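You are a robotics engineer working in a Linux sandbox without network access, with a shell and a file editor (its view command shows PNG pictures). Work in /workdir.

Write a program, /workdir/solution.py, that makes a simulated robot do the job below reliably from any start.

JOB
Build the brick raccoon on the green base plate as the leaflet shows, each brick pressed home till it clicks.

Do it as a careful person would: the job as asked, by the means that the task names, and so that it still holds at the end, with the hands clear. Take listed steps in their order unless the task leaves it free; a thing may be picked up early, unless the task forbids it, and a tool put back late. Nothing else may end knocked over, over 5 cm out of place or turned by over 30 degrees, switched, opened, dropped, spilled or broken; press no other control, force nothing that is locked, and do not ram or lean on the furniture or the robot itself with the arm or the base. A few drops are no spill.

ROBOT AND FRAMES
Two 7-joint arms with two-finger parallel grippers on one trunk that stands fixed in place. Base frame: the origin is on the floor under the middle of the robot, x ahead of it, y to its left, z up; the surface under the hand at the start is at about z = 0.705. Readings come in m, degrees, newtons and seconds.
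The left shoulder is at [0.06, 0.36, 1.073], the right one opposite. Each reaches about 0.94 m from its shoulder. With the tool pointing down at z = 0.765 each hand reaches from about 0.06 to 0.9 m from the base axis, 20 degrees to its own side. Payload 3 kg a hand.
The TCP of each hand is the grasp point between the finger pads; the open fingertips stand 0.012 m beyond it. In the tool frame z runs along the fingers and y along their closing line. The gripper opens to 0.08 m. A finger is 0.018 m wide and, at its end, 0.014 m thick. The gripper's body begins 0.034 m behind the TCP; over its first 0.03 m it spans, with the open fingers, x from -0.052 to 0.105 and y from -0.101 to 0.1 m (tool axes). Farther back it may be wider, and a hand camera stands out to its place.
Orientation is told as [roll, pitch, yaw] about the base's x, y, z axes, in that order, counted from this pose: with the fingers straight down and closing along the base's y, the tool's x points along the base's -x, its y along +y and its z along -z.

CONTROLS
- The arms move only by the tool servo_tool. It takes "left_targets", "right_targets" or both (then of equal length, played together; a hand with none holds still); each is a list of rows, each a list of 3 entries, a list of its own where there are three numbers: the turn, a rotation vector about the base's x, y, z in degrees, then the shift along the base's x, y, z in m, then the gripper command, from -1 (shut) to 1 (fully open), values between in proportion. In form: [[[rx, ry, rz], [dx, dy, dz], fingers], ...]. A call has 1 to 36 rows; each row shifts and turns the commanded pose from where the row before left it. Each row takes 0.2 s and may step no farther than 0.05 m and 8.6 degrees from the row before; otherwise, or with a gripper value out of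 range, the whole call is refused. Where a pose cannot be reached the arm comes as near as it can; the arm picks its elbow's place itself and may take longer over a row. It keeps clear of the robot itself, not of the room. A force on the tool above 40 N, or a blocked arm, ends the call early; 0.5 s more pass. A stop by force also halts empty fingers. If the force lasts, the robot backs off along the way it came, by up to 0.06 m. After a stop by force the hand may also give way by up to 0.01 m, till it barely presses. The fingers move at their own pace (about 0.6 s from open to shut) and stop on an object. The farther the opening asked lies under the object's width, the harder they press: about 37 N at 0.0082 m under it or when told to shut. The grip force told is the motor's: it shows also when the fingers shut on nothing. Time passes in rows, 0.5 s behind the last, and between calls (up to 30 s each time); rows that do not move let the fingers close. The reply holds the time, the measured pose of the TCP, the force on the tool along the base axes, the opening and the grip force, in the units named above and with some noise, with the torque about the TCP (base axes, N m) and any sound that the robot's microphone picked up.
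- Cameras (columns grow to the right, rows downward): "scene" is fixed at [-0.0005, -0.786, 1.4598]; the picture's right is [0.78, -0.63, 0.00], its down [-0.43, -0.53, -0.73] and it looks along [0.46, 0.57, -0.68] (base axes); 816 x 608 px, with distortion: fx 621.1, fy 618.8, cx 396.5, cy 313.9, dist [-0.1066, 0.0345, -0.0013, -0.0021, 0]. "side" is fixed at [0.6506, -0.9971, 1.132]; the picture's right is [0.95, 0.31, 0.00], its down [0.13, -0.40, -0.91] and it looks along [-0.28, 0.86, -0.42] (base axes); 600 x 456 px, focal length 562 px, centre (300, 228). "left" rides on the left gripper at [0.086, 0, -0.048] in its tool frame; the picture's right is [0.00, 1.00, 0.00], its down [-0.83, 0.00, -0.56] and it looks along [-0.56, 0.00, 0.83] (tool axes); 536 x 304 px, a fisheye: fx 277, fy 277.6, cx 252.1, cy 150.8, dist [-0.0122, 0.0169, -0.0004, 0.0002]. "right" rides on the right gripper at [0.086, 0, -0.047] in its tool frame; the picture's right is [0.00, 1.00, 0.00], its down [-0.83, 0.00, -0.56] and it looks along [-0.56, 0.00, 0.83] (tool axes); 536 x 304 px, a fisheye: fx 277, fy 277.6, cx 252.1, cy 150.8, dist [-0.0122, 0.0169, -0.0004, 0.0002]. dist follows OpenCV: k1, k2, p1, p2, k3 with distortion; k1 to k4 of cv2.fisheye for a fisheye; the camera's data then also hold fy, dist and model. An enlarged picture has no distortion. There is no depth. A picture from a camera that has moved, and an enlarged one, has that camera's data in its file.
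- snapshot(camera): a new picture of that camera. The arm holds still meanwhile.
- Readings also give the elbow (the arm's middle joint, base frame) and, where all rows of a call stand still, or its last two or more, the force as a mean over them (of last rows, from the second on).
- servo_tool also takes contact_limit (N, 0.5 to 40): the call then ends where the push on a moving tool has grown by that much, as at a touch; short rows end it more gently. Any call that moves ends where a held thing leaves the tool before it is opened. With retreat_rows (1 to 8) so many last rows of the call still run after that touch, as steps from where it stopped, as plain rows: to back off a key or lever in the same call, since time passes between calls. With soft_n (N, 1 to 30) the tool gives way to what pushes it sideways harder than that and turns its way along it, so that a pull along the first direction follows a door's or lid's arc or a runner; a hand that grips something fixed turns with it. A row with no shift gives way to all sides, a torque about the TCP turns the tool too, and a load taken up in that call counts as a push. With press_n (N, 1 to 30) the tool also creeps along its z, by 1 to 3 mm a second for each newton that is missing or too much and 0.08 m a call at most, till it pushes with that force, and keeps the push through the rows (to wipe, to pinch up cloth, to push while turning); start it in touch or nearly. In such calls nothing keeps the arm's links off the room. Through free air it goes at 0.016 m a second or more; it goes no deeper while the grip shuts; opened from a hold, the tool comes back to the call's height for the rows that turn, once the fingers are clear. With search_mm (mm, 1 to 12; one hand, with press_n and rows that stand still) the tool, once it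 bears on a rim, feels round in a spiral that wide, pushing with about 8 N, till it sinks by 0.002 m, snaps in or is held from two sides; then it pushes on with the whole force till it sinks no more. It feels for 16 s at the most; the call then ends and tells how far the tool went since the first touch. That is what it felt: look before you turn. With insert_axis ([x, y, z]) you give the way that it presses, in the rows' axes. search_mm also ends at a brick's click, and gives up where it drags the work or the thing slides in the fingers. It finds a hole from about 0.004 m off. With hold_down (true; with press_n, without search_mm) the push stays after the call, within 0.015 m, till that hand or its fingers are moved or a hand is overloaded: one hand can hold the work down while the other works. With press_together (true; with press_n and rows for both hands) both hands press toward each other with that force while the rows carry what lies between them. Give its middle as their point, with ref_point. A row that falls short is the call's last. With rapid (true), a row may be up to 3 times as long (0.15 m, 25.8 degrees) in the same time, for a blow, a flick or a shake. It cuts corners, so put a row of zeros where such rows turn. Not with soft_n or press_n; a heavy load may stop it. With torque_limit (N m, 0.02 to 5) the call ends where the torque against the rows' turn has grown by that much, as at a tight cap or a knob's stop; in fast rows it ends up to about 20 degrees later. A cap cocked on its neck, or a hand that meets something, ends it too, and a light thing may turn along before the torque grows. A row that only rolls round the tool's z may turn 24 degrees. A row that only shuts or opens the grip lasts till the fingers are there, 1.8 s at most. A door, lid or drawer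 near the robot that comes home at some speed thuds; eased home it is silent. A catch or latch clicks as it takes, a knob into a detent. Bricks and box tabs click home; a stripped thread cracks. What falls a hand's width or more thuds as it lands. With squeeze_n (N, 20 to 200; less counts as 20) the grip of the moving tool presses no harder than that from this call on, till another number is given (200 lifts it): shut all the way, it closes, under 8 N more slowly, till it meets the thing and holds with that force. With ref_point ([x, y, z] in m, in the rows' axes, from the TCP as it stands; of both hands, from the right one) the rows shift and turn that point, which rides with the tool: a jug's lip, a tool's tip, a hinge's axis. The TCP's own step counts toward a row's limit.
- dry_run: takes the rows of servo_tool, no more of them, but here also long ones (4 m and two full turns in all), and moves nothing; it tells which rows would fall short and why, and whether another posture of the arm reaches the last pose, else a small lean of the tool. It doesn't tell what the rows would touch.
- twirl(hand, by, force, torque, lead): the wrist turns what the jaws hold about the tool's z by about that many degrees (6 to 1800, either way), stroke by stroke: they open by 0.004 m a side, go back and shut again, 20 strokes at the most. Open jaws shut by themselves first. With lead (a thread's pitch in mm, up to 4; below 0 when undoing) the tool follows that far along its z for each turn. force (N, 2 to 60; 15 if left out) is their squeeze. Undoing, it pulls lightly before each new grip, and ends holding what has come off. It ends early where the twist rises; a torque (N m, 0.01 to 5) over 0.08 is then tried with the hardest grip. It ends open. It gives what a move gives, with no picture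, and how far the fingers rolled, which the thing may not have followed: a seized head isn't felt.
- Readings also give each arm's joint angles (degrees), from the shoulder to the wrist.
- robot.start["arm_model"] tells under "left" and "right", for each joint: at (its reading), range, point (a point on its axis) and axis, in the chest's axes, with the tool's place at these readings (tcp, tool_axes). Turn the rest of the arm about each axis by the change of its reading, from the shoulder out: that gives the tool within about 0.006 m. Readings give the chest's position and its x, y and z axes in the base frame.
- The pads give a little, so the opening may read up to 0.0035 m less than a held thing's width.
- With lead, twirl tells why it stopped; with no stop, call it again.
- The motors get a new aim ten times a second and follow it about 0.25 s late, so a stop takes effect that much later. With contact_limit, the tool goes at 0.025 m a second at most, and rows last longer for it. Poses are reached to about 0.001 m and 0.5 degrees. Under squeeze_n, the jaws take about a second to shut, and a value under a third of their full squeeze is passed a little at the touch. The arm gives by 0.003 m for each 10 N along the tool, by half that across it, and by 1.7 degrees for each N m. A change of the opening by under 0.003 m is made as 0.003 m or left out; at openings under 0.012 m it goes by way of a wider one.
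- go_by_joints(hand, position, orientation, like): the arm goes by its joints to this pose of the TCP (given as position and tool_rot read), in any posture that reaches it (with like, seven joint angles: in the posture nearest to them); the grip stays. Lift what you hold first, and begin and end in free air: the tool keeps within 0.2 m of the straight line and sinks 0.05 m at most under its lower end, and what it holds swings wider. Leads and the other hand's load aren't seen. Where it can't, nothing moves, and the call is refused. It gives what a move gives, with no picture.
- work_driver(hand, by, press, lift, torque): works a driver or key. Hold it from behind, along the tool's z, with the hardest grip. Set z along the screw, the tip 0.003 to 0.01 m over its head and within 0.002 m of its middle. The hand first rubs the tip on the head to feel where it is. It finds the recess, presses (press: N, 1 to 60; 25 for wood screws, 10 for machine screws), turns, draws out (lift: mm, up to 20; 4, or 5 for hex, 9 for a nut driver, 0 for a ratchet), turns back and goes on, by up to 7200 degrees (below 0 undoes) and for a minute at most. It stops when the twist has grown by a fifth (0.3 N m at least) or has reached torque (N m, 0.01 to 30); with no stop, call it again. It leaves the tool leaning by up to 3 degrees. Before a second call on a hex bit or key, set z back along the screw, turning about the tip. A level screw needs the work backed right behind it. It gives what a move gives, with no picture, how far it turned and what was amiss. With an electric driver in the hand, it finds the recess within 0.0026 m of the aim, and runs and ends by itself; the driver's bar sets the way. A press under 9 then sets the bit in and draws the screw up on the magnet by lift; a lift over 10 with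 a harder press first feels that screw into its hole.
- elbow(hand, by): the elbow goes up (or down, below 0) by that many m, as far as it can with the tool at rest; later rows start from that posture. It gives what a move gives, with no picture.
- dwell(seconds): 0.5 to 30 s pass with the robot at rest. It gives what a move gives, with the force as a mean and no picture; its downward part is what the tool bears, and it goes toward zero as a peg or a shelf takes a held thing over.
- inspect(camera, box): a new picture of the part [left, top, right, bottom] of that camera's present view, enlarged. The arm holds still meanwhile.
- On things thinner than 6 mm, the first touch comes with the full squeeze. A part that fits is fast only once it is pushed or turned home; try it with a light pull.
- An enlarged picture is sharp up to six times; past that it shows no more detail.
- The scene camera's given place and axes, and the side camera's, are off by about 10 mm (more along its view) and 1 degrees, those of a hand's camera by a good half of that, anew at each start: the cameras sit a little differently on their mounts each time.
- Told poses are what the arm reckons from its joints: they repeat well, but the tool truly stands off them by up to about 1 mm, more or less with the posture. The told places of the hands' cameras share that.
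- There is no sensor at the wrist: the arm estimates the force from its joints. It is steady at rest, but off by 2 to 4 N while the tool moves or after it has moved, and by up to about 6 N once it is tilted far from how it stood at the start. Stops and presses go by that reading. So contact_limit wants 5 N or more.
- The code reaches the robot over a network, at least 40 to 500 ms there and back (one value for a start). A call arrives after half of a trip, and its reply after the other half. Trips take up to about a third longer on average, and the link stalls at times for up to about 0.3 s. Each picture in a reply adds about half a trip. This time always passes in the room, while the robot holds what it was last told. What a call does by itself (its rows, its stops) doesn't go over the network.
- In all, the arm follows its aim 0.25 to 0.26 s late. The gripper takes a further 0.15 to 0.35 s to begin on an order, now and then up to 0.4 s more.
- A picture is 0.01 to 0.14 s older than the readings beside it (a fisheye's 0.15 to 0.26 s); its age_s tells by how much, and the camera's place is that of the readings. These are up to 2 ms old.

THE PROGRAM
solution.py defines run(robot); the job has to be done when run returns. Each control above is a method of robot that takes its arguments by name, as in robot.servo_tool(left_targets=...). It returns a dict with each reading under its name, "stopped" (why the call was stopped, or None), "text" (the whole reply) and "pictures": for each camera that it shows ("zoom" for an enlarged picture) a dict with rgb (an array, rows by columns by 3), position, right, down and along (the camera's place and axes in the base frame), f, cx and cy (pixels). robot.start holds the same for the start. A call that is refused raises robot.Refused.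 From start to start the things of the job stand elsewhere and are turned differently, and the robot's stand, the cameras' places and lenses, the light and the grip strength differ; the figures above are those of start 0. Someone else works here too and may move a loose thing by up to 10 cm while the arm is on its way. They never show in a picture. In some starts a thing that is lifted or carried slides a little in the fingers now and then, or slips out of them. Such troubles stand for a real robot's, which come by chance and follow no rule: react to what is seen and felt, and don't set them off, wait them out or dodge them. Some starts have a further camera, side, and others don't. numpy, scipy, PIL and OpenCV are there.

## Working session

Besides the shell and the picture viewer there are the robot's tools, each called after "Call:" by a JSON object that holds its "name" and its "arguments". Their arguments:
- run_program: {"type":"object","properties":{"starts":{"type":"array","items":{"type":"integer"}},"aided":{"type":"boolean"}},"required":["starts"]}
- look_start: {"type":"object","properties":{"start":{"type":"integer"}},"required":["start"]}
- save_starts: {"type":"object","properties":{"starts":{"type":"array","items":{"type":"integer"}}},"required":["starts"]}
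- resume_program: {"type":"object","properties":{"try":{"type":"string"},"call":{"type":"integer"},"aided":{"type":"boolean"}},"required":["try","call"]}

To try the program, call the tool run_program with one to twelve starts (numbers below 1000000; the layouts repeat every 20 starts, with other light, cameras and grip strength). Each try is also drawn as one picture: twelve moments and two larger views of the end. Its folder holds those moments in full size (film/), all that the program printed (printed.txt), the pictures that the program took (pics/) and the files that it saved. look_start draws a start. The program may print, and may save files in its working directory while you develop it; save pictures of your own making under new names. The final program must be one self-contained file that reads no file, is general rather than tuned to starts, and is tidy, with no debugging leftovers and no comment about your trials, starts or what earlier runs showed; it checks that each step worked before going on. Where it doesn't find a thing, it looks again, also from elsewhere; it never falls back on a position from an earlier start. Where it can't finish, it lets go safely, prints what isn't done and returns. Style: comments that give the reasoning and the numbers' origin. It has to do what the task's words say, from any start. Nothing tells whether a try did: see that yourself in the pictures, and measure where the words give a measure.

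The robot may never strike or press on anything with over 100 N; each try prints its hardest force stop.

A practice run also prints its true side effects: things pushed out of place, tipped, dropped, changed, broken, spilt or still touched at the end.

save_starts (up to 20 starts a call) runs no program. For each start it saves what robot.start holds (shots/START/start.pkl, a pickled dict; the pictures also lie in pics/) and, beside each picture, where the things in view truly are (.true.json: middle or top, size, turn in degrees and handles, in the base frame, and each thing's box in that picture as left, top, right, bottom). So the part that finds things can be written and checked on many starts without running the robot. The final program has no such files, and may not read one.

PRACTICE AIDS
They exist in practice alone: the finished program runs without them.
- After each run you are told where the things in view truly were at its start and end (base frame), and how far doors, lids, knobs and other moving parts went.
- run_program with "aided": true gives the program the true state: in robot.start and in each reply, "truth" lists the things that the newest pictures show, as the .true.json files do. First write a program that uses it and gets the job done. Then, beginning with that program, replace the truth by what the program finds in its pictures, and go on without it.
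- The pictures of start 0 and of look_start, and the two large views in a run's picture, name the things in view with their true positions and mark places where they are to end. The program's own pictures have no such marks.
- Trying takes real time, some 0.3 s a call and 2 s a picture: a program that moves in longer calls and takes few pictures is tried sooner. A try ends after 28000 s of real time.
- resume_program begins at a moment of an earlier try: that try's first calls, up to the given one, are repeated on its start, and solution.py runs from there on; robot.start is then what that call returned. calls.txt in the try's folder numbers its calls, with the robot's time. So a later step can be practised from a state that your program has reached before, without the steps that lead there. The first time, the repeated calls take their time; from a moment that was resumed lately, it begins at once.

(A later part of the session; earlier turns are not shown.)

Call:
{"name": "run_program", "arguments": {"starts": [300,301,302,303,304,305,306,307,308,309]}}

```text
start 300: the program ran to its end; ended at 1396 s after 750 calls; force stops 0; side effects: none; picture: runs/041_start300/film.png
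truly, at the start (base frame, m): green base plate middle [0.493, -0.032, 0.71], turned -173.0 degrees; black two-by-three brick middle [0.528, -0.317, 0.722], turned -102.0 degrees; black two-by-three brick middle [0.343, -0.54, 0.717], turned -131.0 degrees; grey two-by-two brick middle [0.479, 0.221, 0.722], turned 87.0 degrees; grey two-by-six brick middle [0.344, -0.103, 0.717], turned -93.0 degrees; black two-by-two brick middle [0.401, 0.326, 0.722], turned 68.0 degrees; grey two-by-two brick middle [0.538, 0.461, 0.717], turned 53.0 degrees; white two-by-two brick middle [0.534, -0.559, 0.717], turned 149.0 degrees; grey two-by-two brick middle [0.528, -0.422, 0.722], turned -105.0 degrees; grey two-by-two brick middle [0.414, -0.14, 0.717], turned 142.0 degrees; grey two-by-two sloped brick middle [0.457, 0.409, 0.717], turned -2.0 degrees; white two-by-two brick middle [0.439, 0.476, 0.717], turned -57.0 degrees; grey two-by-two sloped brick middle [0.466, -0.433, 0.722], turned -163.0 degrees; black two-by-two sloped brick middle [0.444, -0.351, 0.722], turned 61.0 degrees; white two-by-six brick middle [0.542, 0.191, 0.722], turned -89.0 degrees; black two-by-two brick middle [0.542, -0.374, 0.722], turned 90.0 degrees
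truly, at the end (base frame, m): green base plate middle [0.504, -0.032, 0.71], turned -175.0 degrees; black two-by-three brick middle [0.488, -0.025, 0.723], turned -85.0 degrees; black two-by-three brick middle [0.552, -0.02, 0.723], turned -85.0 degrees; grey two-by-two brick middle [0.441, -0.037, 0.762], turned -85.0 degrees; grey two-by-six brick middle [0.52, -0.031, 0.742], turned 5.0 degrees; black two-by-two brick middle [0.552, -0.028, 0.819], turned -85.0 degrees; grey two-by-two brick middle [0.52, -0.031, 0.819], turned -175.0 degrees; white two-by-two brick middle [0.52, -0.031, 0.761], turned -85.0 degrees; grey two-by-two brick middle [0.488, -0.034, 0.762], turned 5.0 degrees; grey two-by-two brick middle [0.441, -0.038, 0.723], turned -85.0 degrees; grey two-by-two sloped brick middle [0.489, -0.034, 0.781], turned -175.0 degrees; white two-by-two brick middle [0.52, -0.031, 0.781], turned 95.0 degrees; grey two-by-two sloped brick middle [0.552, -0.028, 0.781], turned 5.0 degrees; black two-by-two sloped brick middle [0.441, -0.037, 0.781], turned -175.0 degrees; white two-by-six brick middle [0.52, -0.031, 0.8], turned 5.0 degrees; black two-by-two brick middle [0.489, -0.034, 0.819], turned -175.0 degrees
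The raccoon is built; all its bricks have clicked.

start 301: the program ran to its end; ended at 889 s after 485 calls; force stops 0; side effects: none; picture: runs/041_start301/film.png
truly, at the start (base frame, m): green base plate middle [0.648, 0.028, 0.71], turned -74.0 degrees; black two-by-three brick middle [0.64, -0.253, 0.722], turned -91.0 degrees; black two-by-three brick middle [0.5, -0.054, 0.717], turned 29.0 degrees; grey two-by-two brick middle [0.579, 0.271, 0.722], turned 87.0 degrees; grey two-by-six brick middle [0.487, -0.248, 0.722], turned -90.0 degrees; black two-by-two brick middle [0.632, 0.474, 0.717], turned -161.0 degrees; grey two-by-two brick middle [0.655, 0.396, 0.722], turned 97.0 degrees; white two-by-two brick middle [0.649, -0.406, 0.722], turned -102.0 degrees; grey two-by-two brick middle [0.431, -0.167, 0.717], turned -85.0 degrees; grey two-by-two brick middle [0.585, -0.167, 0.722], turned 164.0 degrees; grey two-by-two sloped brick middle [0.566, 0.41, 0.722], turned -148.0 degrees; white two-by-two brick middle [0.577, 0.21, 0.722], turned 89.0 degrees; grey two-by-two sloped brick middle [0.625, -0.102, 0.717], turned -10.0 degrees; black two-by-two sloped brick middle [0.573, -0.309, 0.722], turned 94.0 degrees; white two-by-six brick middle [0.642, 0.241, 0.722], turned -89.0 degrees; black two-by-two brick middle [0.464, -0.516, 0.717], turned -119.0 degrees
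truly, at the end (base frame, m): green base plate middle [0.654, 0.024, 0.71], turned -74.0 degrees; black two-by-three brick middle [0.657, 0.042, 0.723], turned -164.0 degrees; black two-by-three brick middle [0.675, -0.02, 0.723], turned 16.0 degrees; grey two-by-two brick middle [0.649, 0.04, 0.762], turned 106.0 degrees; grey two-by-six brick middle [0.658, 0.009, 0.838], turned -74.0 degrees; black two-by-two brick middle [0.636, 0.086, 0.742], turned -164.0 degrees; grey two-by-two brick middle [0.636, 0.086, 0.762], turned 106.0 degrees; white two-by-two brick middle [0.658, 0.009, 0.781], turned -74.0 degrees; grey two-by-two brick middle [0.667, -0.022, 0.761], turned 16.0 degrees; grey two-by-two brick middle [0.658, 0.009, 0.819], turned -164.0 degrees; grey two-by-two sloped brick middle [0.667, -0.022, 0.781], turned -74.0 degrees; white two-by-two brick middle [0.658, 0.009, 0.761], turned 106.0 degrees; grey two-by-two sloped brick middle [0.649, 0.04, 0.781], turned 106.0 degrees; black two-by-two sloped brick middle [0.667, -0.022, 0.858], turned 106.0 degrees; white two-by-six brick middle [0.658, 0.009, 0.8], turned -74.0 degrees; black two-by-two brick middle [0.667, -0.022, 0.819], turned -74.0 degrees
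The raccoon is built; all its bricks have clicked.

start 302: the program ran to its end; ended at 818 s after 522 calls; force stops 0; side effects: none; picture: runs/041_start302/film.png
truly, at the start (base frame, m): green base plate middle [0.581, -0.023, 0.71], turned -100.0 degrees; black two-by-three brick middle [0.582, -0.302, 0.722], turned -177.0 degrees; black two-by-three brick middle [0.475, -0.088, 0.717], turned 176.0 degrees; grey two-by-two brick middle [0.529, 0.271, 0.722], turned 87.0 degrees; grey two-by-six brick middle [0.461, -0.214, 0.722], turned 89.0 degrees; black two-by-two brick middle [0.433, 0.484, 0.717], turned 154.0 degrees; grey two-by-two brick middle [0.413, 0.069, 0.717], turned 54.0 degrees; white two-by-two brick middle [0.455, -0.314, 0.722], turned 27.0 degrees; grey two-by-two brick middle [0.605, -0.192, 0.722], turned 39.0 degrees; grey two-by-two brick middle [0.388, -0.037, 0.717], turned 89.0 degrees; grey two-by-two sloped brick middle [0.579, 0.409, 0.722], turned -22.0 degrees; white two-by-two brick middle [0.527, 0.21, 0.722], turned 89.0 degrees; grey two-by-two sloped brick middle [0.476, -0.478, 0.717], turned -108.0 degrees; black two-by-two sloped brick middle [0.523, -0.309, 0.722], turned 94.0 degrees; white two-by-six brick middle [0.592, 0.241, 0.722], turned -89.0 degrees; black two-by-two brick middle [0.576, -0.42, 0.722], turned 0.0 degrees
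truly, at the end (base frame, m): green base plate middle [0.584, -0.024, 0.71], turned -101.0 degrees; black two-by-three brick middle [0.573, -0.038, 0.723], turned 169.0 degrees; black two-by-three brick middle [0.585, 0.025, 0.723], turned 169.0 degrees; grey two-by-two brick middle [0.587, -0.008, 0.819], turned -11.0 degrees; grey two-by-six brick middle [0.587, -0.008, 0.742], turned 79.0 degrees; black two-by-two brick middle [0.593, 0.023, 0.819], turned -11.0 degrees; grey two-by-two brick middle [0.572, -0.087, 0.761], turned 79.0 degrees; white two-by-two brick middle [0.587, -0.008, 0.781], turned -11.0 degrees; grey two-by-two brick middle [0.593, 0.023, 0.762], turned 79.0 degrees; grey two-by-two brick middle [0.581, -0.04, 0.761], turned 79.0 degrees; grey two-by-two sloped brick middle [0.581, -0.04, 0.781], turned -101.0 degrees; white two-by-two brick middle [0.587, -0.008, 0.762], turned -11.0 degrees; grey two-by-two sloped brick middle [0.593, 0.023, 0.781], turned 79.0 degrees; black two-by-two sloped brick middle [0.593, 0.023, 0.858], turned -101.0 degrees; white two-by-six brick middle [0.587, -0.008, 0.8], turned -101.0 degrees; black two-by-two brick middle [0.581, -0.04, 0.819], turned -11.0 degrees
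The raccoon is built; all its bricks have clicked.

start 303: the program ran to its end; ended at 973 s after 544 calls; force stops 0; side effects: none; picture: runs/041_start303/film.png
truly, at the start (base frame, m): green base plate middle [0.691, -0.015, 0.71], turned -140.0 degrees; black two-by-three brick middle [0.66, -0.249, 0.722], turned 86.0 degrees; black two-by-three brick middle [0.536, -0.381, 0.722], turned 31.0 degrees; grey two-by-two brick middle [0.629, 0.271, 0.722], turned 87.0 degrees; grey two-by-six brick middle [0.541, -0.216, 0.722], turned 88.0 degrees; black two-by-two brick middle [0.713, 0.402, 0.722], turned -49.0 degrees; grey two-by-two brick middle [0.559, 0.405, 0.722], turned 12.0 degrees; white two-by-two brick middle [0.603, -0.4, 0.722], turned 83.0 degrees; grey two-by-two brick middle [0.593, -0.196, 0.722], turned -34.0 degrees; grey two-by-two brick middle [0.557, -0.001, 0.717], turned 51.0 degrees; grey two-by-two sloped brick middle [0.654, 0.504, 0.717], turned -163.0 degrees; white two-by-two brick middle [0.527, 0.064, 0.717], turned 20.0 degrees; grey two-by-two sloped brick middle [0.656, -0.189, 0.722], turned -50.0 degrees; black two-by-two sloped brick middle [0.602, -0.312, 0.722], turned 93.0 degrees; white two-by-six brick middle [0.691, 0.241, 0.722], turned -89.0 degrees; black two-by-two brick middle [0.664, -0.388, 0.722], turned -110.0 degrees
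truly, at the end (base frame, m): green base plate middle [0.698, -0.017, 0.71], turned -141.0 degrees; black two-by-three brick middle [0.73, 0.02, 0.723], turned 129.0 degrees; black two-by-three brick middle [0.681, -0.02, 0.723], turned 129.0 degrees; grey two-by-two brick middle [0.735, 0.014, 0.761], turned 39.0 degrees; grey two-by-six brick middle [0.711, -0.006, 0.742], turned 39.0 degrees; black two-by-two brick middle [0.686, -0.027, 0.819], turned -141.0 degrees; grey two-by-two brick middle [0.649, -0.057, 0.762], turned -51.0 degrees; white two-by-two brick middle [0.711, -0.007, 0.781], turned 39.0 degrees; grey two-by-two brick middle [0.686, -0.027, 0.761], turned 129.0 degrees; grey two-by-two brick middle [0.648, -0.057, 0.723], turned 39.0 degrees; grey two-by-two sloped brick middle [0.736, 0.014, 0.781], turned 39.0 degrees; white two-by-two brick middle [0.711, -0.007, 0.761], turned -141.0 degrees; grey two-by-two sloped brick middle [0.686, -0.027, 0.781], turned -141.0 degrees; black two-by-two sloped brick middle [0.686, -0.027, 0.858], turned 39.0 degrees; white two-by-six brick middle [0.711, -0.007, 0.8], turned -141.0 degrees; black two-by-two brick middle [0.648, -0.057, 0.742], turned -141.0 degrees
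The raccoon is built; all its bricks have clicked.

start 304: the program ran to its end; ended at 849 s after 473 calls; force stops 0; side effects: none; picture: runs/041_start304/film.png
truly, at the start (base frame, m): green base plate middle [0.664, -0.033, 0.71], turned -90.0 degrees; black two-by-three brick middle [0.69, -0.253, 0.722], turned -91.0 degrees; black two-by-three brick middle [0.562, -0.356, 0.722], turned -55.0 degrees; grey two-by-two brick middle [0.643, 0.257, 0.722], turned 87.0 degrees; grey two-by-six brick middle [0.561, -0.214, 0.722], turned 89.0 degrees; black two-by-two brick middle [0.498, 0.471, 0.717], turned -79.0 degrees; grey two-by-two brick middle [0.713, 0.488, 0.717], turned 9.0 degrees; white two-by-two brick middle [0.489, -0.452, 0.717], turned 32.0 degrees; grey two-by-two brick middle [0.685, -0.178, 0.722], turned 106.0 degrees; grey two-by-two brick middle [0.714, -0.399, 0.722], turned 54.0 degrees; grey two-by-two sloped brick middle [0.482, 0.229, 0.717], turned 24.0 degrees; white two-by-two brick middle [0.552, -0.065, 0.717], turned 67.0 degrees; grey two-by-two sloped brick middle [0.639, -0.51, 0.717], turned -28.0 degrees; black two-by-two sloped brick middle [0.621, -0.32, 0.722], turned -99.0 degrees; white two-by-six brick middle [0.706, 0.227, 0.722], turned -89.0 degrees; black two-by-two brick middle [0.692, -0.324, 0.722], turned 90.0 degrees
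truly, at the end (base frame, m): green base plate middle [0.67, -0.031, 0.71], turned -91.0 degrees; black two-by-three brick middle [0.663, 0.017, 0.723], turned 179.0 degrees; black two-by-three brick middle [0.662, -0.047, 0.723], turned 179.0 degrees; grey two-by-two brick middle [0.671, 0.017, 0.761], turned 89.0 degrees; grey two-by-six brick middle [0.671, -0.015, 0.742], turned 89.0 degrees; black two-by-two brick middle [0.672, 0.017, 0.819], turned 179.0 degrees; grey two-by-two brick middle [0.669, -0.095, 0.762], turned -91.0 degrees; white two-by-two brick middle [0.671, -0.015, 0.781], turned -1.0 degrees; grey two-by-two brick middle [0.669, -0.095, 0.723], turned 89.0 degrees; grey two-by-two brick middle [0.67, -0.047, 0.761], turned 89.0 degrees; grey two-by-two sloped brick middle [0.671, 0.017, 0.781], turned 89.0 degrees; white two-by-two brick middle [0.671, -0.015, 0.762], turned -1.0 degrees; grey two-by-two sloped brick middle [0.67, -0.047, 0.781], turned -91.0 degrees; black two-by-two sloped brick middle [0.669, -0.095, 0.781], turned -91.0 degrees; white two-by-six brick middle [0.671, -0.015, 0.8], turned -91.0 degrees; black two-by-two brick middle [0.67, -0.047, 0.819], turned 179.0 degrees
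The raccoon is built; all its bricks have clicked.

start 305: the program ran to its end; ended at 962 s after 511 calls; force stops 0; side effects: none; picture: runs/041_start305/film.png
truly, at the start (base frame, m): green base plate middle [0.543, -0.053, 0.71], turned -156.0 degrees; black two-by-three brick middle [0.54, -0.303, 0.722], turned -91.0 degrees; black two-by-three brick middle [0.414, -0.369, 0.722], turned 91.0 degrees; grey two-by-two brick middle [0.479, 0.221, 0.722], turned 87.0 degrees; grey two-by-six brick middle [0.375, -0.011, 0.717], turned 120.0 degrees; black two-by-two brick middle [0.454, 0.471, 0.717], turned -123.0 degrees; grey two-by-two brick middle [0.393, 0.443, 0.717], turned -52.0 degrees; white two-by-two brick middle [0.433, -0.553, 0.717], turned 10.0 degrees; grey two-by-two brick middle [0.472, -0.231, 0.722], turned -87.0 degrees; grey two-by-two brick middle [0.397, -0.141, 0.717], turned 149.0 degrees; grey two-by-two sloped brick middle [0.47, 0.343, 0.722], turned 135.0 degrees; white two-by-two brick middle [0.558, 0.273, 0.722], turned -103.0 degrees; grey two-by-two sloped brick middle [0.536, -0.461, 0.722], turned 48.0 degrees; black two-by-two sloped brick middle [0.473, -0.359, 0.722], turned 94.0 degrees; white two-by-six brick middle [0.542, 0.191, 0.722], turned -89.0 degrees; black two-by-two brick middle [0.502, -0.167, 0.717], turned 50.0 degrees
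truly, at the end (base frame, m): green base plate middle [0.551, -0.053, 0.71], turned -157.0 degrees; black two-by-three brick middle [0.592, -0.027, 0.723], turned -67.0 degrees; black two-by-three brick middle [0.533, -0.052, 0.723], turned 113.0 degrees; grey two-by-two brick middle [0.492, -0.078, 0.762], turned -68.0 degrees; grey two-by-six brick middle [0.566, -0.047, 0.742], turned 23.0 degrees; black two-by-two brick middle [0.595, -0.035, 0.819], turned 22.0 degrees; grey two-by-two brick middle [0.566, -0.047, 0.819], turned 112.0 degrees; white two-by-two brick middle [0.566, -0.047, 0.761], turned 23.0 degrees; grey two-by-two brick middle [0.595, -0.035, 0.761], turned -157.0 degrees; grey two-by-two brick middle [0.492, -0.078, 0.723], turned 22.0 degrees; grey two-by-two sloped brick middle [0.595, -0.035, 0.781], turned 22.0 degrees; white two-by-two brick middle [0.566, -0.047, 0.781], turned 22.0 degrees; grey two-by-two sloped brick middle [0.536, -0.059, 0.781], turned -158.0 degrees; black two-by-two sloped brick middle [0.536, -0.059, 0.858], turned 22.0 degrees; white two-by-six brick middle [0.566, -0.047, 0.8], turned 22.0 degrees; black two-by-two brick middle [0.536, -0.059, 0.819], turned 22.0 degrees
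The raccoon is built; all its bricks have clicked.

start 306: the program ran to its end; ended at 892 s after 526 calls; force stops 0; side effects: none; picture: runs/041_start306/film.png
truly, at the start (base frame, m): green base plate middle [0.512, 0.011, 0.71], turned -95.0 degrees; black two-by-three brick middle [0.54, -0.253, 0.722], turned -91.0 degrees; black two-by-three brick middle [0.414, -0.319, 0.722], turned 91.0 degrees; grey two-by-two brick middle [0.479, 0.271, 0.722], turned 87.0 degrees; grey two-by-six brick middle [0.411, -0.213, 0.722], turned 89.0 degrees; black two-by-two brick middle [0.547, 0.334, 0.722], turned -91.0 degrees; grey two-by-two brick middle [0.554, 0.508, 0.717], turned -92.0 degrees; white two-by-two brick middle [0.396, -0.105, 0.717], turned -4.0 degrees; grey two-by-two brick middle [0.547, -0.111, 0.717], turned -117.0 degrees; grey two-by-two brick middle [0.401, -0.018, 0.717], turned -20.0 degrees; grey two-by-two sloped brick middle [0.396, 0.518, 0.717], turned -77.0 degrees; white two-by-two brick middle [0.394, 0.04, 0.717], turned 109.0 degrees; grey two-by-two sloped brick middle [0.57, -0.39, 0.722], turned 23.0 degrees; black two-by-two sloped brick middle [0.513, -0.317, 0.722], turned 6.0 degrees; white two-by-six brick middle [0.541, 0.241, 0.722], turned -89.0 degrees; black two-by-two brick middle [0.476, -0.395, 0.722], turned -100.0 degrees
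truly, at the end (base frame, m): green base plate middle [0.523, 0.006, 0.71], turned -95.0 degrees; black two-by-three brick middle [0.527, -0.042, 0.723], turned -5.0 degrees; black two-by-three brick middle [0.532, 0.021, 0.723], turned 175.0 degrees; grey two-by-two brick middle [0.524, 0.022, 0.762], turned 85.0 degrees; grey two-by-six brick middle [0.522, -0.01, 0.742], turned 85.0 degrees; black two-by-two brick middle [0.528, 0.07, 0.742], turned 175.0 degrees; grey two-by-two brick middle [0.528, 0.07, 0.762], turned 175.0 degrees; white two-by-two brick middle [0.522, -0.01, 0.781], turned -5.0 degrees; grey two-by-two brick middle [0.519, -0.042, 0.762], turned -95.0 degrees; grey two-by-two brick middle [0.528, 0.07, 0.723], turned 85.0 degrees; grey two-by-two sloped brick middle [0.519, -0.042, 0.781], turned -95.0 degrees; white two-by-two brick middle [0.522, -0.01, 0.762], turned -95.0 degrees; grey two-by-two sloped brick middle [0.525, 0.022, 0.781], turned 85.0 degrees; black two-by-two sloped brick middle [0.528, 0.07, 0.781], turned 85.0 degrees; white two-by-six brick middle [0.522, -0.01, 0.8], turned -95.0 degrees; black two-by-two brick middle [0.519, -0.042, 0.819], turned -95.0 degrees
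The raccoon is built; all its bricks have clicked.

start 307: the program ran to its end; ended at 945 s after 607 calls; force stops 0; side effects: none; picture: runs/041_start307/film.png
truly, at the start (base frame, m): green base plate middle [0.656, 0.107, 0.71], turned -10.0 degrees; black two-by-three brick middle [0.628, -0.2, 0.722], turned 140.0 degrees; black two-by-three brick middle [0.481, -0.215, 0.722], turned 102.0 degrees; grey two-by-two brick middle [0.579, 0.371, 0.722], turned 87.0 degrees; grey two-by-six brick middle [0.538, -0.077, 0.722], turned 178.0 degrees; black two-by-two brick middle [0.649, 0.633, 0.717], turned 177.0 degrees; grey two-by-two brick middle [0.488, 0.599, 0.717], turned -152.0 degrees; white two-by-two brick middle [0.665, -0.298, 0.722], turned 176.0 degrees; grey two-by-two brick middle [0.436, 0.061, 0.717], turned 147.0 degrees; grey two-by-two brick middle [0.648, 0.006, 0.717], turned 21.0 degrees; grey two-by-two sloped brick middle [0.496, 0.519, 0.722], turned -176.0 degrees; white two-by-two brick middle [0.431, 0.434, 0.717], turned 79.0 degrees; grey two-by-two sloped brick middle [0.432, -0.284, 0.717], turned 113.0 degrees; black two-by-two sloped brick middle [0.557, -0.242, 0.722], turned -77.0 degrees; white two-by-six brick middle [0.641, 0.341, 0.722], turned -89.0 degrees; black two-by-two brick middle [0.499, 0.119, 0.717], turned -122.0 degrees
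truly, at the end (base frame, m): green base plate middle [0.662, 0.101, 0.71], turned -12.0 degrees; black two-by-three brick middle [0.648, 0.113, 0.723], turned 78.0 degrees; black two-by-three brick middle [0.71, 0.1, 0.723], turned -102.0 degrees; grey two-by-two brick middle [0.677, 0.098, 0.819], turned 168.0 degrees; grey two-by-six brick middle [0.678, 0.098, 0.838], turned 168.0 degrees; black two-by-two brick middle [0.709, 0.092, 0.819], turned 78.0 degrees; grey two-by-two brick middle [0.599, 0.114, 0.761], turned 168.0 degrees; white two-by-two brick middle [0.677, 0.098, 0.781], turned -102.0 degrees; grey two-by-two brick middle [0.646, 0.105, 0.762], turned -102.0 degrees; grey two-by-two brick middle [0.599, 0.114, 0.723], turned -12.0 degrees; grey two-by-two sloped brick middle [0.709, 0.092, 0.781], turned -12.0 degrees; white two-by-two brick middle [0.677, 0.098, 0.762], turned -12.0 degrees; grey two-by-two sloped brick middle [0.646, 0.105, 0.781], turned 168.0 degrees; black two-by-two sloped brick middle [0.646, 0.105, 0.858], turned -12.0 degrees; white two-by-six brick middle [0.677, 0.098, 0.8], turned -12.0 degrees; black two-by-two brick middle [0.599, 0.114, 0.742], turned -12.0 degrees
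The raccoon is built; all its bricks have clicked.

start 308: the program ran to its end; ended at 994 s after 607 calls; force stops 1, the hardest at 40 N; side effects: none; picture: runs/041_start308/film.png
truly, at the start (base frame, m): green base plate middle [0.511, 0.062, 0.71], turned -76.0 degrees; black two-by-three brick middle [0.54, -0.203, 0.722], turned -91.0 degrees; black two-by-three brick middle [0.403, -0.137, 0.722], turned 178.0 degrees; grey two-by-two brick middle [0.479, 0.321, 0.722], turned 87.0 degrees; grey two-by-six brick middle [0.383, 0.001, 0.717], turned 60.0 degrees; black two-by-two brick middle [0.336, 0.267, 0.717], turned -151.0 degrees; grey two-by-two brick middle [0.474, 0.565, 0.717], turned 56.0 degrees; white two-by-two brick middle [0.426, -0.352, 0.722], turned -23.0 degrees; grey two-by-two brick middle [0.547, -0.064, 0.717], turned 64.0 degrees; grey two-by-two brick middle [0.399, -0.475, 0.717], turned -121.0 degrees; grey two-by-two sloped brick middle [0.478, 0.249, 0.722], turned -157.0 degrees; white two-by-two brick middle [0.358, 0.1, 0.717], turned 121.0 degrees; grey two-by-two sloped brick middle [0.335, -0.193, 0.717], turned -86.0 degrees; black two-by-two sloped brick middle [0.473, -0.259, 0.722], turned 94.0 degrees; white two-by-six brick middle [0.541, 0.291, 0.722], turned -89.0 degrees; black two-by-two brick middle [0.542, -0.274, 0.722], turned 90.0 degrees
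truly, at the end (base frame, m): green base plate middle [0.52, 0.061, 0.71], turned -75.0 degrees; black two-by-three brick middle [0.516, 0.043, 0.723], turned -165.0 degrees; black two-by-three brick middle [0.5, 0.105, 0.723], turned -165.0 degrees; grey two-by-two brick middle [0.536, -0.001, 0.723], turned 15.0 degrees; grey two-by-six brick middle [0.516, 0.076, 0.742], turned 105.0 degrees; black two-by-two brick middle [0.524, 0.045, 0.819], turned 105.0 degrees; grey two-by-two brick middle [0.524, 0.045, 0.761], turned -75.0 degrees; white two-by-two brick middle [0.516, 0.076, 0.781], turned -75.0 degrees; grey two-by-two brick middle [0.516, 0.076, 0.819], turned 15.0 degrees; grey two-by-two brick middle [0.536, -0.001, 0.762], turned -75.0 degrees; grey two-by-two sloped brick middle [0.508, 0.107, 0.781], turned 105.0 degrees; white two-by-two brick middle [0.516, 0.076, 0.761], turned 105.0 degrees; grey two-by-two sloped brick middle [0.524, 0.045, 0.781], turned -75.0 degrees; black two-by-two sloped brick middle [0.524, 0.045, 0.858], turned 105.0 degrees; white two-by-six brick middle [0.516, 0.076, 0.8], turned -75.0 degrees; black two-by-two brick middle [0.536, -0.001, 0.742], turned -165.0 degrees
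The raccoon is built; all its bricks have clicked.

start 309: the program ran to its end; ended at 1146 s after 653 calls; force stops 0; side effects: none; picture: runs/041_start309/film.png
truly, at the start (base frame, m): green base plate middle [0.679, 0.081, 0.71], turned -11.0 degrees; black two-by-three brick middle [0.74, -0.203, 0.722], turned -91.0 degrees; black two-by-three brick middle [0.688, -0.346, 0.722], turned -65.0 degrees; grey two-by-two brick middle [0.679, 0.321, 0.722], turned 87.0 degrees; grey two-by-six brick middle [0.719, -0.127, 0.722], turned 0.0 degrees; black two-by-two brick middle [0.677, 0.448, 0.722], turned -148.0 degrees; grey two-by-two brick middle [0.728, 0.541, 0.717], turned -76.0 degrees; white two-by-two brick middle [0.752, -0.348, 0.722], turned 123.0 degrees; grey two-by-two brick middle [0.604, -0.043, 0.717], turned 1.0 degrees; grey two-by-two brick middle [0.715, -0.043, 0.717], turned 46.0 degrees; grey two-by-two sloped brick middle [0.614, 0.451, 0.722], turned 90.0 degrees; white two-by-two brick middle [0.553, 0.041, 0.717], turned 106.0 degrees; grey two-by-two sloped brick middle [0.538, -0.296, 0.717], turned 90.0 degrees; black two-by-two sloped brick middle [0.693, -0.269, 0.722], turned 158.0 degrees; white two-by-six brick middle [0.743, 0.304, 0.722], turned 79.0 degrees; black two-by-two brick middle [0.547, -0.016, 0.717], turned -90.0 degrees
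truly, at the end (base frame, m): green base plate middle [0.684, 0.078, 0.71], turned -11.0 degrees; black two-by-three brick middle [0.733, 0.077, 0.723], turned -101.0 degrees; black two-by-three brick middle [0.67, 0.089, 0.723], turned -101.0 degrees; grey two-by-two brick middle [0.621, 0.09, 0.761], turned 169.0 degrees; grey two-by-six brick middle [0.7, 0.075, 0.839], turned 169.0 degrees; black two-by-two brick middle [0.731, 0.069, 0.819], turned -101.0 degrees; grey two-by-two brick middle [0.7, 0.075, 0.819], turned 169.0 degrees; white two-by-two brick middle [0.7, 0.075, 0.781], turned -11.0 degrees; grey two-by-two brick middle [0.731, 0.069, 0.762], turned -11.0 degrees; grey two-by-two brick middle [0.621, 0.09, 0.723], turned 169.0 degrees; grey two-by-two sloped brick middle [0.731, 0.069, 0.781], turned -11.0 degrees; white two-by-two brick middle [0.7, 0.075, 0.761], turned -11.0 degrees; grey two-by-two sloped brick middle [0.668, 0.081, 0.781], turned 169.0 degrees; black two-by-two sloped brick middle [0.621, 0.09, 0.781], turned 169.0 degrees; white two-by-six brick middle [0.7, 0.075, 0.8], turned 169.0 degrees; black two-by-two brick middle [0.621, 0.09, 0.742], turned -11.0 degrees
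The raccoon is built; all its bricks have clicked.
```

```bash
cd /workdir && python dev/sum.py 041 | cut -c1-190 | grep -v "held q\|THUMB.*True" | head -120
```

```text
== 041_start300 fills 20 clicks 20 blocked 6 taken-noclick 3 shifts 2 elbow 54 | The raccoon is built; all its bricks have clicked.
    [446 731s] PLAN step 7: black 2x2 at stud +1 -> None cpu 0.0
    [560 1039s] servo left 16 {} pos [0.3286, 0.3371, 0.883] F [0.2, -1.1, 0.9] w 0.08 left hand out of reach, approached as far as the arm can: row 2 (row 2: the arm would meet the robot's 
    [562 1048s] go_by_joints {'hand': 'left', 'like': [-21, -27, 0, 149, 0, 58, -21], 'position': [0.4202, 0.5002, 1.0498], 'orientation': [-0.1, -0.1, 0.1]} [-21, -27, 0, 149, 0, 57, -21] [
    [563 1051s] servo left 14 {} pos [0.3051, 0.3883, 0.9783] F [-1.0, -1.3, 1.8] w 0.08 left hand out of reach, approached as far as the arm can: row 7 (row 7: joint 2, 4 at its end (1 is a
    [566 1053s] servo left 15 {} pos [0.3053, 0.3846, 0.9783] F [-0.3, -1.1, 0.8] w 0.08 left hand out of reach, approached as far as the arm can: row 2 (row 2: joint 2, 4 at its end (1 is a
    [575 1074s] servo left 16 {} pos [0.3106, 0.2696, 0.8829] F [1.4, 0.1, 1.9] w 0.08 left hand out of reach, approached as far as the arm can: row 5 (row 5: joint 4 at its end (1 is at the
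    [578 1076s] servo left 24 {} pos [0.3108, 0.2655, 0.8834] F [0.5, -2.3, 1.3] w 0.08 left hand out of reach, approached as far as the arm can: row 2 (row 2: joint 4 at its end (1 is at th
    [605 1171s] SEARCH done, missing []
    [643 1246s] servo left 2 {} pos [0.5183, -0.0289, 0.8495] F [-2.1, 2.7, 24.1] w 0.0308 heard: pop
    [647 1249s] HANGING
    [657 1262s] PRESS False taken 2x6 at (0.2 -0.5) 3.7|7 3.6|13 3.5|15 3.4|22 3.3|26 3.2|30 3.2|31 3.1|34 2.9|6 2.9|2 drift (-0.6 -0.8)
    [674 1282s] PRESS False taken None at (-0.4 -0.5) 2.1|4 2.1|9 2.2|13 2.1|18 2.1|23 2.1|26 2.1|28 2.1|30 2.1|32 0.0|31 0.0|35 -0.2|2 -0.2|2 drift (0.1 0.5)
    [684 1294s] PRESS False taken None at (-0.3 -0.1) 0.0|3 0.1|6 0.0|11 0.0|15 -0.4|18 -0.3|22 -0.4|1 -0.4|1 drift (-0.3 0.4)
== 041_start301 fills 20 clicks 20 blocked 0 taken-noclick 0 shifts 1 elbow 9 | The raccoon is built; all its bricks have clicked.
== 041_start302 fills 20 clicks 20 blocked 2 taken-noclick 2 shifts 0 elbow 15 | The raccoon is built; all its bricks have clicked.
    [413 640s] pick False w 0.0409
    [427 672s] SEARCH done, missing []
    [451 711s] PRESS False taken 2x6 at (0.1 0.3) 3.5|10 3.3|14 3.1|18 3.0|22 3.0|25 2.8|29 2.8|31 2.4|32 0.1|31 0.1|34 0.5|3 0.5|3 drift (0.1 0.4)
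    [469 732s] PRESS False taken None at (-0.0 -0.2) -0.3|2 -0.3|6 -0.3|10 -0.3|13 -0.4|18 -0.4|23 -0.4|26 -0.4|28 -0.4|30 -0.4|32 -0.4|36 -0.4|4 -0.4|4 drift (0.4 0.0)
    [482 753s] go_by_joints {'hand': 'left', 'like': [-21, -27, 0, 149, 0, 58, -21], 'position': [0.4198, 0.5004, 1.0502], 'orientation': [-0.1, 0.0, 0.0]} [-21, -26, 0, 149, 0, 58, -21] [0.
== 041_start303 fills 20 clicks 20 blocked 0 taken-noclick 2 shifts 1 elbow 14 | The raccoon is built; all its bricks have clicked.
    [206 391s] REGRIP put aside
    [466 854s] PRESS False taken 2x6 at (0.2 0.6) 3.7|8 3.6|11 3.5|14 3.4|17 3.3|20 3.3|23 3.1|26 3.0|29 2.8|30 2.7|31 -1.9|27 -4.4|24 -4.2|3 -4.2|3 drift (-0.1 0.3)
    [484 878s] PRESS False taken None at (-0.2 0.2) 0.6|3 -0.1|5 -0.1|9 -0.3|11 -0.3|15 -0.3|19 -0.3|22 -0.3|25 -0.3|28 -0.3|29 -0.3|31 -0.4|34 -0.2|1 -0.2|1 drift (-0.9 -1.6)
== 041_start304 fills 20 clicks 20 blocked 0 taken-noclick 0 shifts 1 elbow 11 | The raccoon is built; all its bricks have clicked.
== 041_start305 fills 20 clicks 20 blocked 1 taken-noclick 1 shifts 1 elbow 13 | The raccoon is built; all its bricks have clicked.
    [296 564s] pick False w 0.0412
    [300 573s] SEARCH done, missing []
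    [453 864s] PRESS False taken 2x6 at (0.1 0.2) 3.1|6 2.9|10 2.8|13 2.8|17 2.7|20 2.6|24 2.4|27 2.2|31 2.2|33 2.1|4 2.1|0 drift (-0.2 -1.2)
== 041_start306 fills 20 clicks 20 blocked 2 taken-noclick 4 shifts 0 elbow 10 | The raccoon is built; all its bricks have clicked.
    [431 750s] PRESS False taken 2x6 at (0.0 0.1) 3.3|10 3.1|15 3.0|19 2.9|22 2.8|26 2.7|28 2.5|30 2.4|32 1.6|33 1.6|34 1.5|7 1.5|3 drift (0.9 0.8)
    [456 782s] PRESS False taken None at (-0.3 -0.2) 2.4|8 2.3|12 2.0|17 0.3|16 0.1|20 0.1|24 0.1|28 0.2|5 0.2|3 drift (-1.4 0.3)
    [466 796s] PRESS False taken None at (-0.4 -0.4) 3.5|11 3.1|14 2.7|18 0.6|17 -0.2|19 -0.3|25 -0.2|4 -0.2|3 drift (-0.5 0.0)
    [477 810s] PRESS False taken None at (-0.5 -0.1) 0.9|3 0.8|8 0.8|12 0.5|15 0.1|17 -0.4|21 -0.4|25 -0.1|2 -0.1|2 drift (-0.6 0.2)
== 041_start307 fills 20 clicks 20 blocked 3 taken-noclick 5 shifts 1 elbow 16 | The raccoon is built; all its bricks have clicked.
    [61 138s] PRESS False taken 2x3 at (0.0 -0.1) 4.0|7 4.0|11 4.0|13 3.8|17 3.4|20 3.3|22 -1.8|20 -1.8|24 -1.8|28 -1.8|-0 -1.6|-1 drift (1.4 0.3)
    [75 155s] THUMB step 2: black 2x3 at stud -3 False
    [87 168s] FOUND building (0.6562 0.1073 0.7042 y169.3)
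    [153 268s] PRESS False taken 2x6 at (-0.1 -0.3) 3.3|6 3.2|10 2.9|16 2.9|17 2.6|21 1.3|22 -0.8|20 -3.6|19 -3.4|3 -3.5|1 drift (0.4 -1.5)
    [307 512s] REGRIP put aside
    [444 714s] PRESS False taken 2x2 at (0.2 1.2) 3.7|6 3.7|10 3.6|13 3.5|16 3.3|19 2.7|22 2.8|6 2.8|0 drift (0.0 1.1)
    [456 728s] THUMB step 7: black 2x2 at stud -3 False
    [467 740s] THUMB step 7: black 2x2 at stud -3 False
    [470 745s] finish False joined 15 built 15 DOUBT
    [534 844s] PRESS False taken 2x6 at (-0.1 -0.3) 3.3|5 3.2|9 3.1|12 3.0|14 2.8|18 1.7|20 -0.3|21 -0.5|25 -5.4|20 -5.3|-0 -5.3|-0 drift (-0.0 -0.5)
    [552 864s] PRESS False taken None at (0.3 0.3) 2.9|5 2.9|10 3.1|13 3.1|17 3.1|20 3.1|26 3.0|28 3.0|30 2.2|32 0.3|31 0.3|33 0.3|35 0.4|4 0.4|2 drift (-0.1 0.2)
== 041_start308 fills 20 clicks 20 blocked 4 taken-noclick 4 shifts 4 elbow 23 | The raccoon is built; all its bricks have clicked.
    [58 127s] PRESS False taken 2x3 at (-0.5 0.2) 4.1|10 4.1|12 4.1|16 4.1|22 4.0|27 1.1|6 1.0|1 drift (-0.1 -1.2)
    [82 161s] servo right 2 {} pos [0.5087, 0.0445, 0.7375] F [1.3, -1.7, 4.2] w 0.0308 stopped in row 2 (right hand): the force on the tool passed its limit at 40 N (the readings are from a
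    [328 566s] servo right 2 {'contact_limit': 8} pos [0.4243, -0.0419, 0.7194] F [0.8, -0.5, 1.4] w 0.0308 stopped in row 2 (right hand): the force on the tool changed by as much as was ask
    [522 862s] PRESS False taken 2x6 at (-0.0 0.0) 3.5|9 3.5|13 3.4|20 3.2|23 3.1|28 3.1|31 3.0|32 2.8|34 2.6|7 2.6|1 drift (-0.9 0.4)
    [538 882s] PRESS False taken None at (0.5 -0.1) 2.0|6 1.9|10 1.9|14 1.9|21 1.8|26 1.8|30 1.6|32 -0.5|29 -0.6|32 -0.6|34 -0.5|4 -0.4|3 drift (0.6 1.4)
    [548 894s] PRESS False taken None at (-0.3 0.7) -0.5|2 -0.4|6 -0.5|11 -0.5|15 -0.5|20 -0.5|26 -0.6|2 -0.6|2 drift (0.2 0.0)
== 041_start309 fills 20 clicks 20 blocked 3 taken-noclick 3 shifts 2 elbow 10 | The raccoon is built; all its bricks have clicked.
    [58 140s] track {} None cpu 0.1
    [60 147s] FOUND building (0.6789 0.0818 0.7049 y169.0)
    [62 154s] track {} None cpu 0.1
    [64 161s] FOUND building (0.6788 0.0817 0.7049 y168.9)
    [66 168s] track {} None cpu 0.2
    [68 175s] FOUND building (0.6790 0.0818 0.7049 y168.9)
    [70 182s] track {} None cpu 0.1
    [72 189s] FOUND building (0.6790 0.0818 0.7049 y168.9)
    [74 196s] track {} None cpu 0.1
    [76 203s] FOUND building (0.6789 0.0818 0.7049 y168.9)
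    [78 210s] track {} None cpu 0.1
    [80 217s] FOUND building (0.6788 0.0817 0.7049 y168.9)
    [82 224s] track {} None cpu 0.2
    [84 231s] FOUND building (0.6794 0.0816 0.7049 y168.9)
    [86 238s] track {} None cpu 0.1
    [88 245s] FOUND building (0.6791 0.0818 0.7049 y168.9)
    [90 252s] track {} None cpu 0.1
    [92 259s] FOUND building (0.6789 0.0816 0.7049 y168.9)
    [94 266s] track {} None cpu 0.2
    [95 269s] servo left 29 {} pos [0.7257, 0.1014, 0.9244] F [-2.5, -0.3, -1.1] w 0.0 heard: thud | stopped in row 9 (left hand): the held thing left the tool; the commanded pose is now the
    [96 269s] FOUND building (0.6801 0.0834 0.7049 y168.9)
    [117 331s] SEARCH done, missing []
    [117 331s] LOST handled
    [391 751s] servo right 2 {'contact_limit': 8} pos [0.6062, -0.1321, 0.7502] F [-0.1, 0.8, 1.2] w 0.0 stopped in row 1 (right hand): the held thing left the tool; the commanded pose is no
    [402 775s] SEARCH done, missing []
    [402 775s] LOST handled
    [414 795s] servo right 3 {} pos [0.6646, 0.081, 0.792] F [-2.1, -1.1, 5.8] w 0.0309 heard: pop
    [418 798s] HANGING
    [555 1003s] PRESS False taken 2x6 at (0.5 -0.5) 3.6|6 3.5|9 3.4|14 3.3|16 3.2|20 3.2|22 3.1|26 3.0|28 3.0|30 2.9|31 2.8|34 2.7|6 2.8|1 drift (1.1 -0.6)
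    [585 1046s] PRESS False taken None at (0.5 0.3) 2.7|3 2.4|7 2.7|9 2.2|12 0.6|15 -0.1|17 -0.1|20 -0.2|24 -0.1|0 -0.1|0 drift (0.5 0.5)
    [596 1059s] PRESS False taken None at (0.8 0.2) 2.3|5 2.5|9 2.4|12 2.3|15 -0.6|15 -0.6|19 -0.6|22 -0.5|0 -0.5|0 drift (0.8 -0.5)
```

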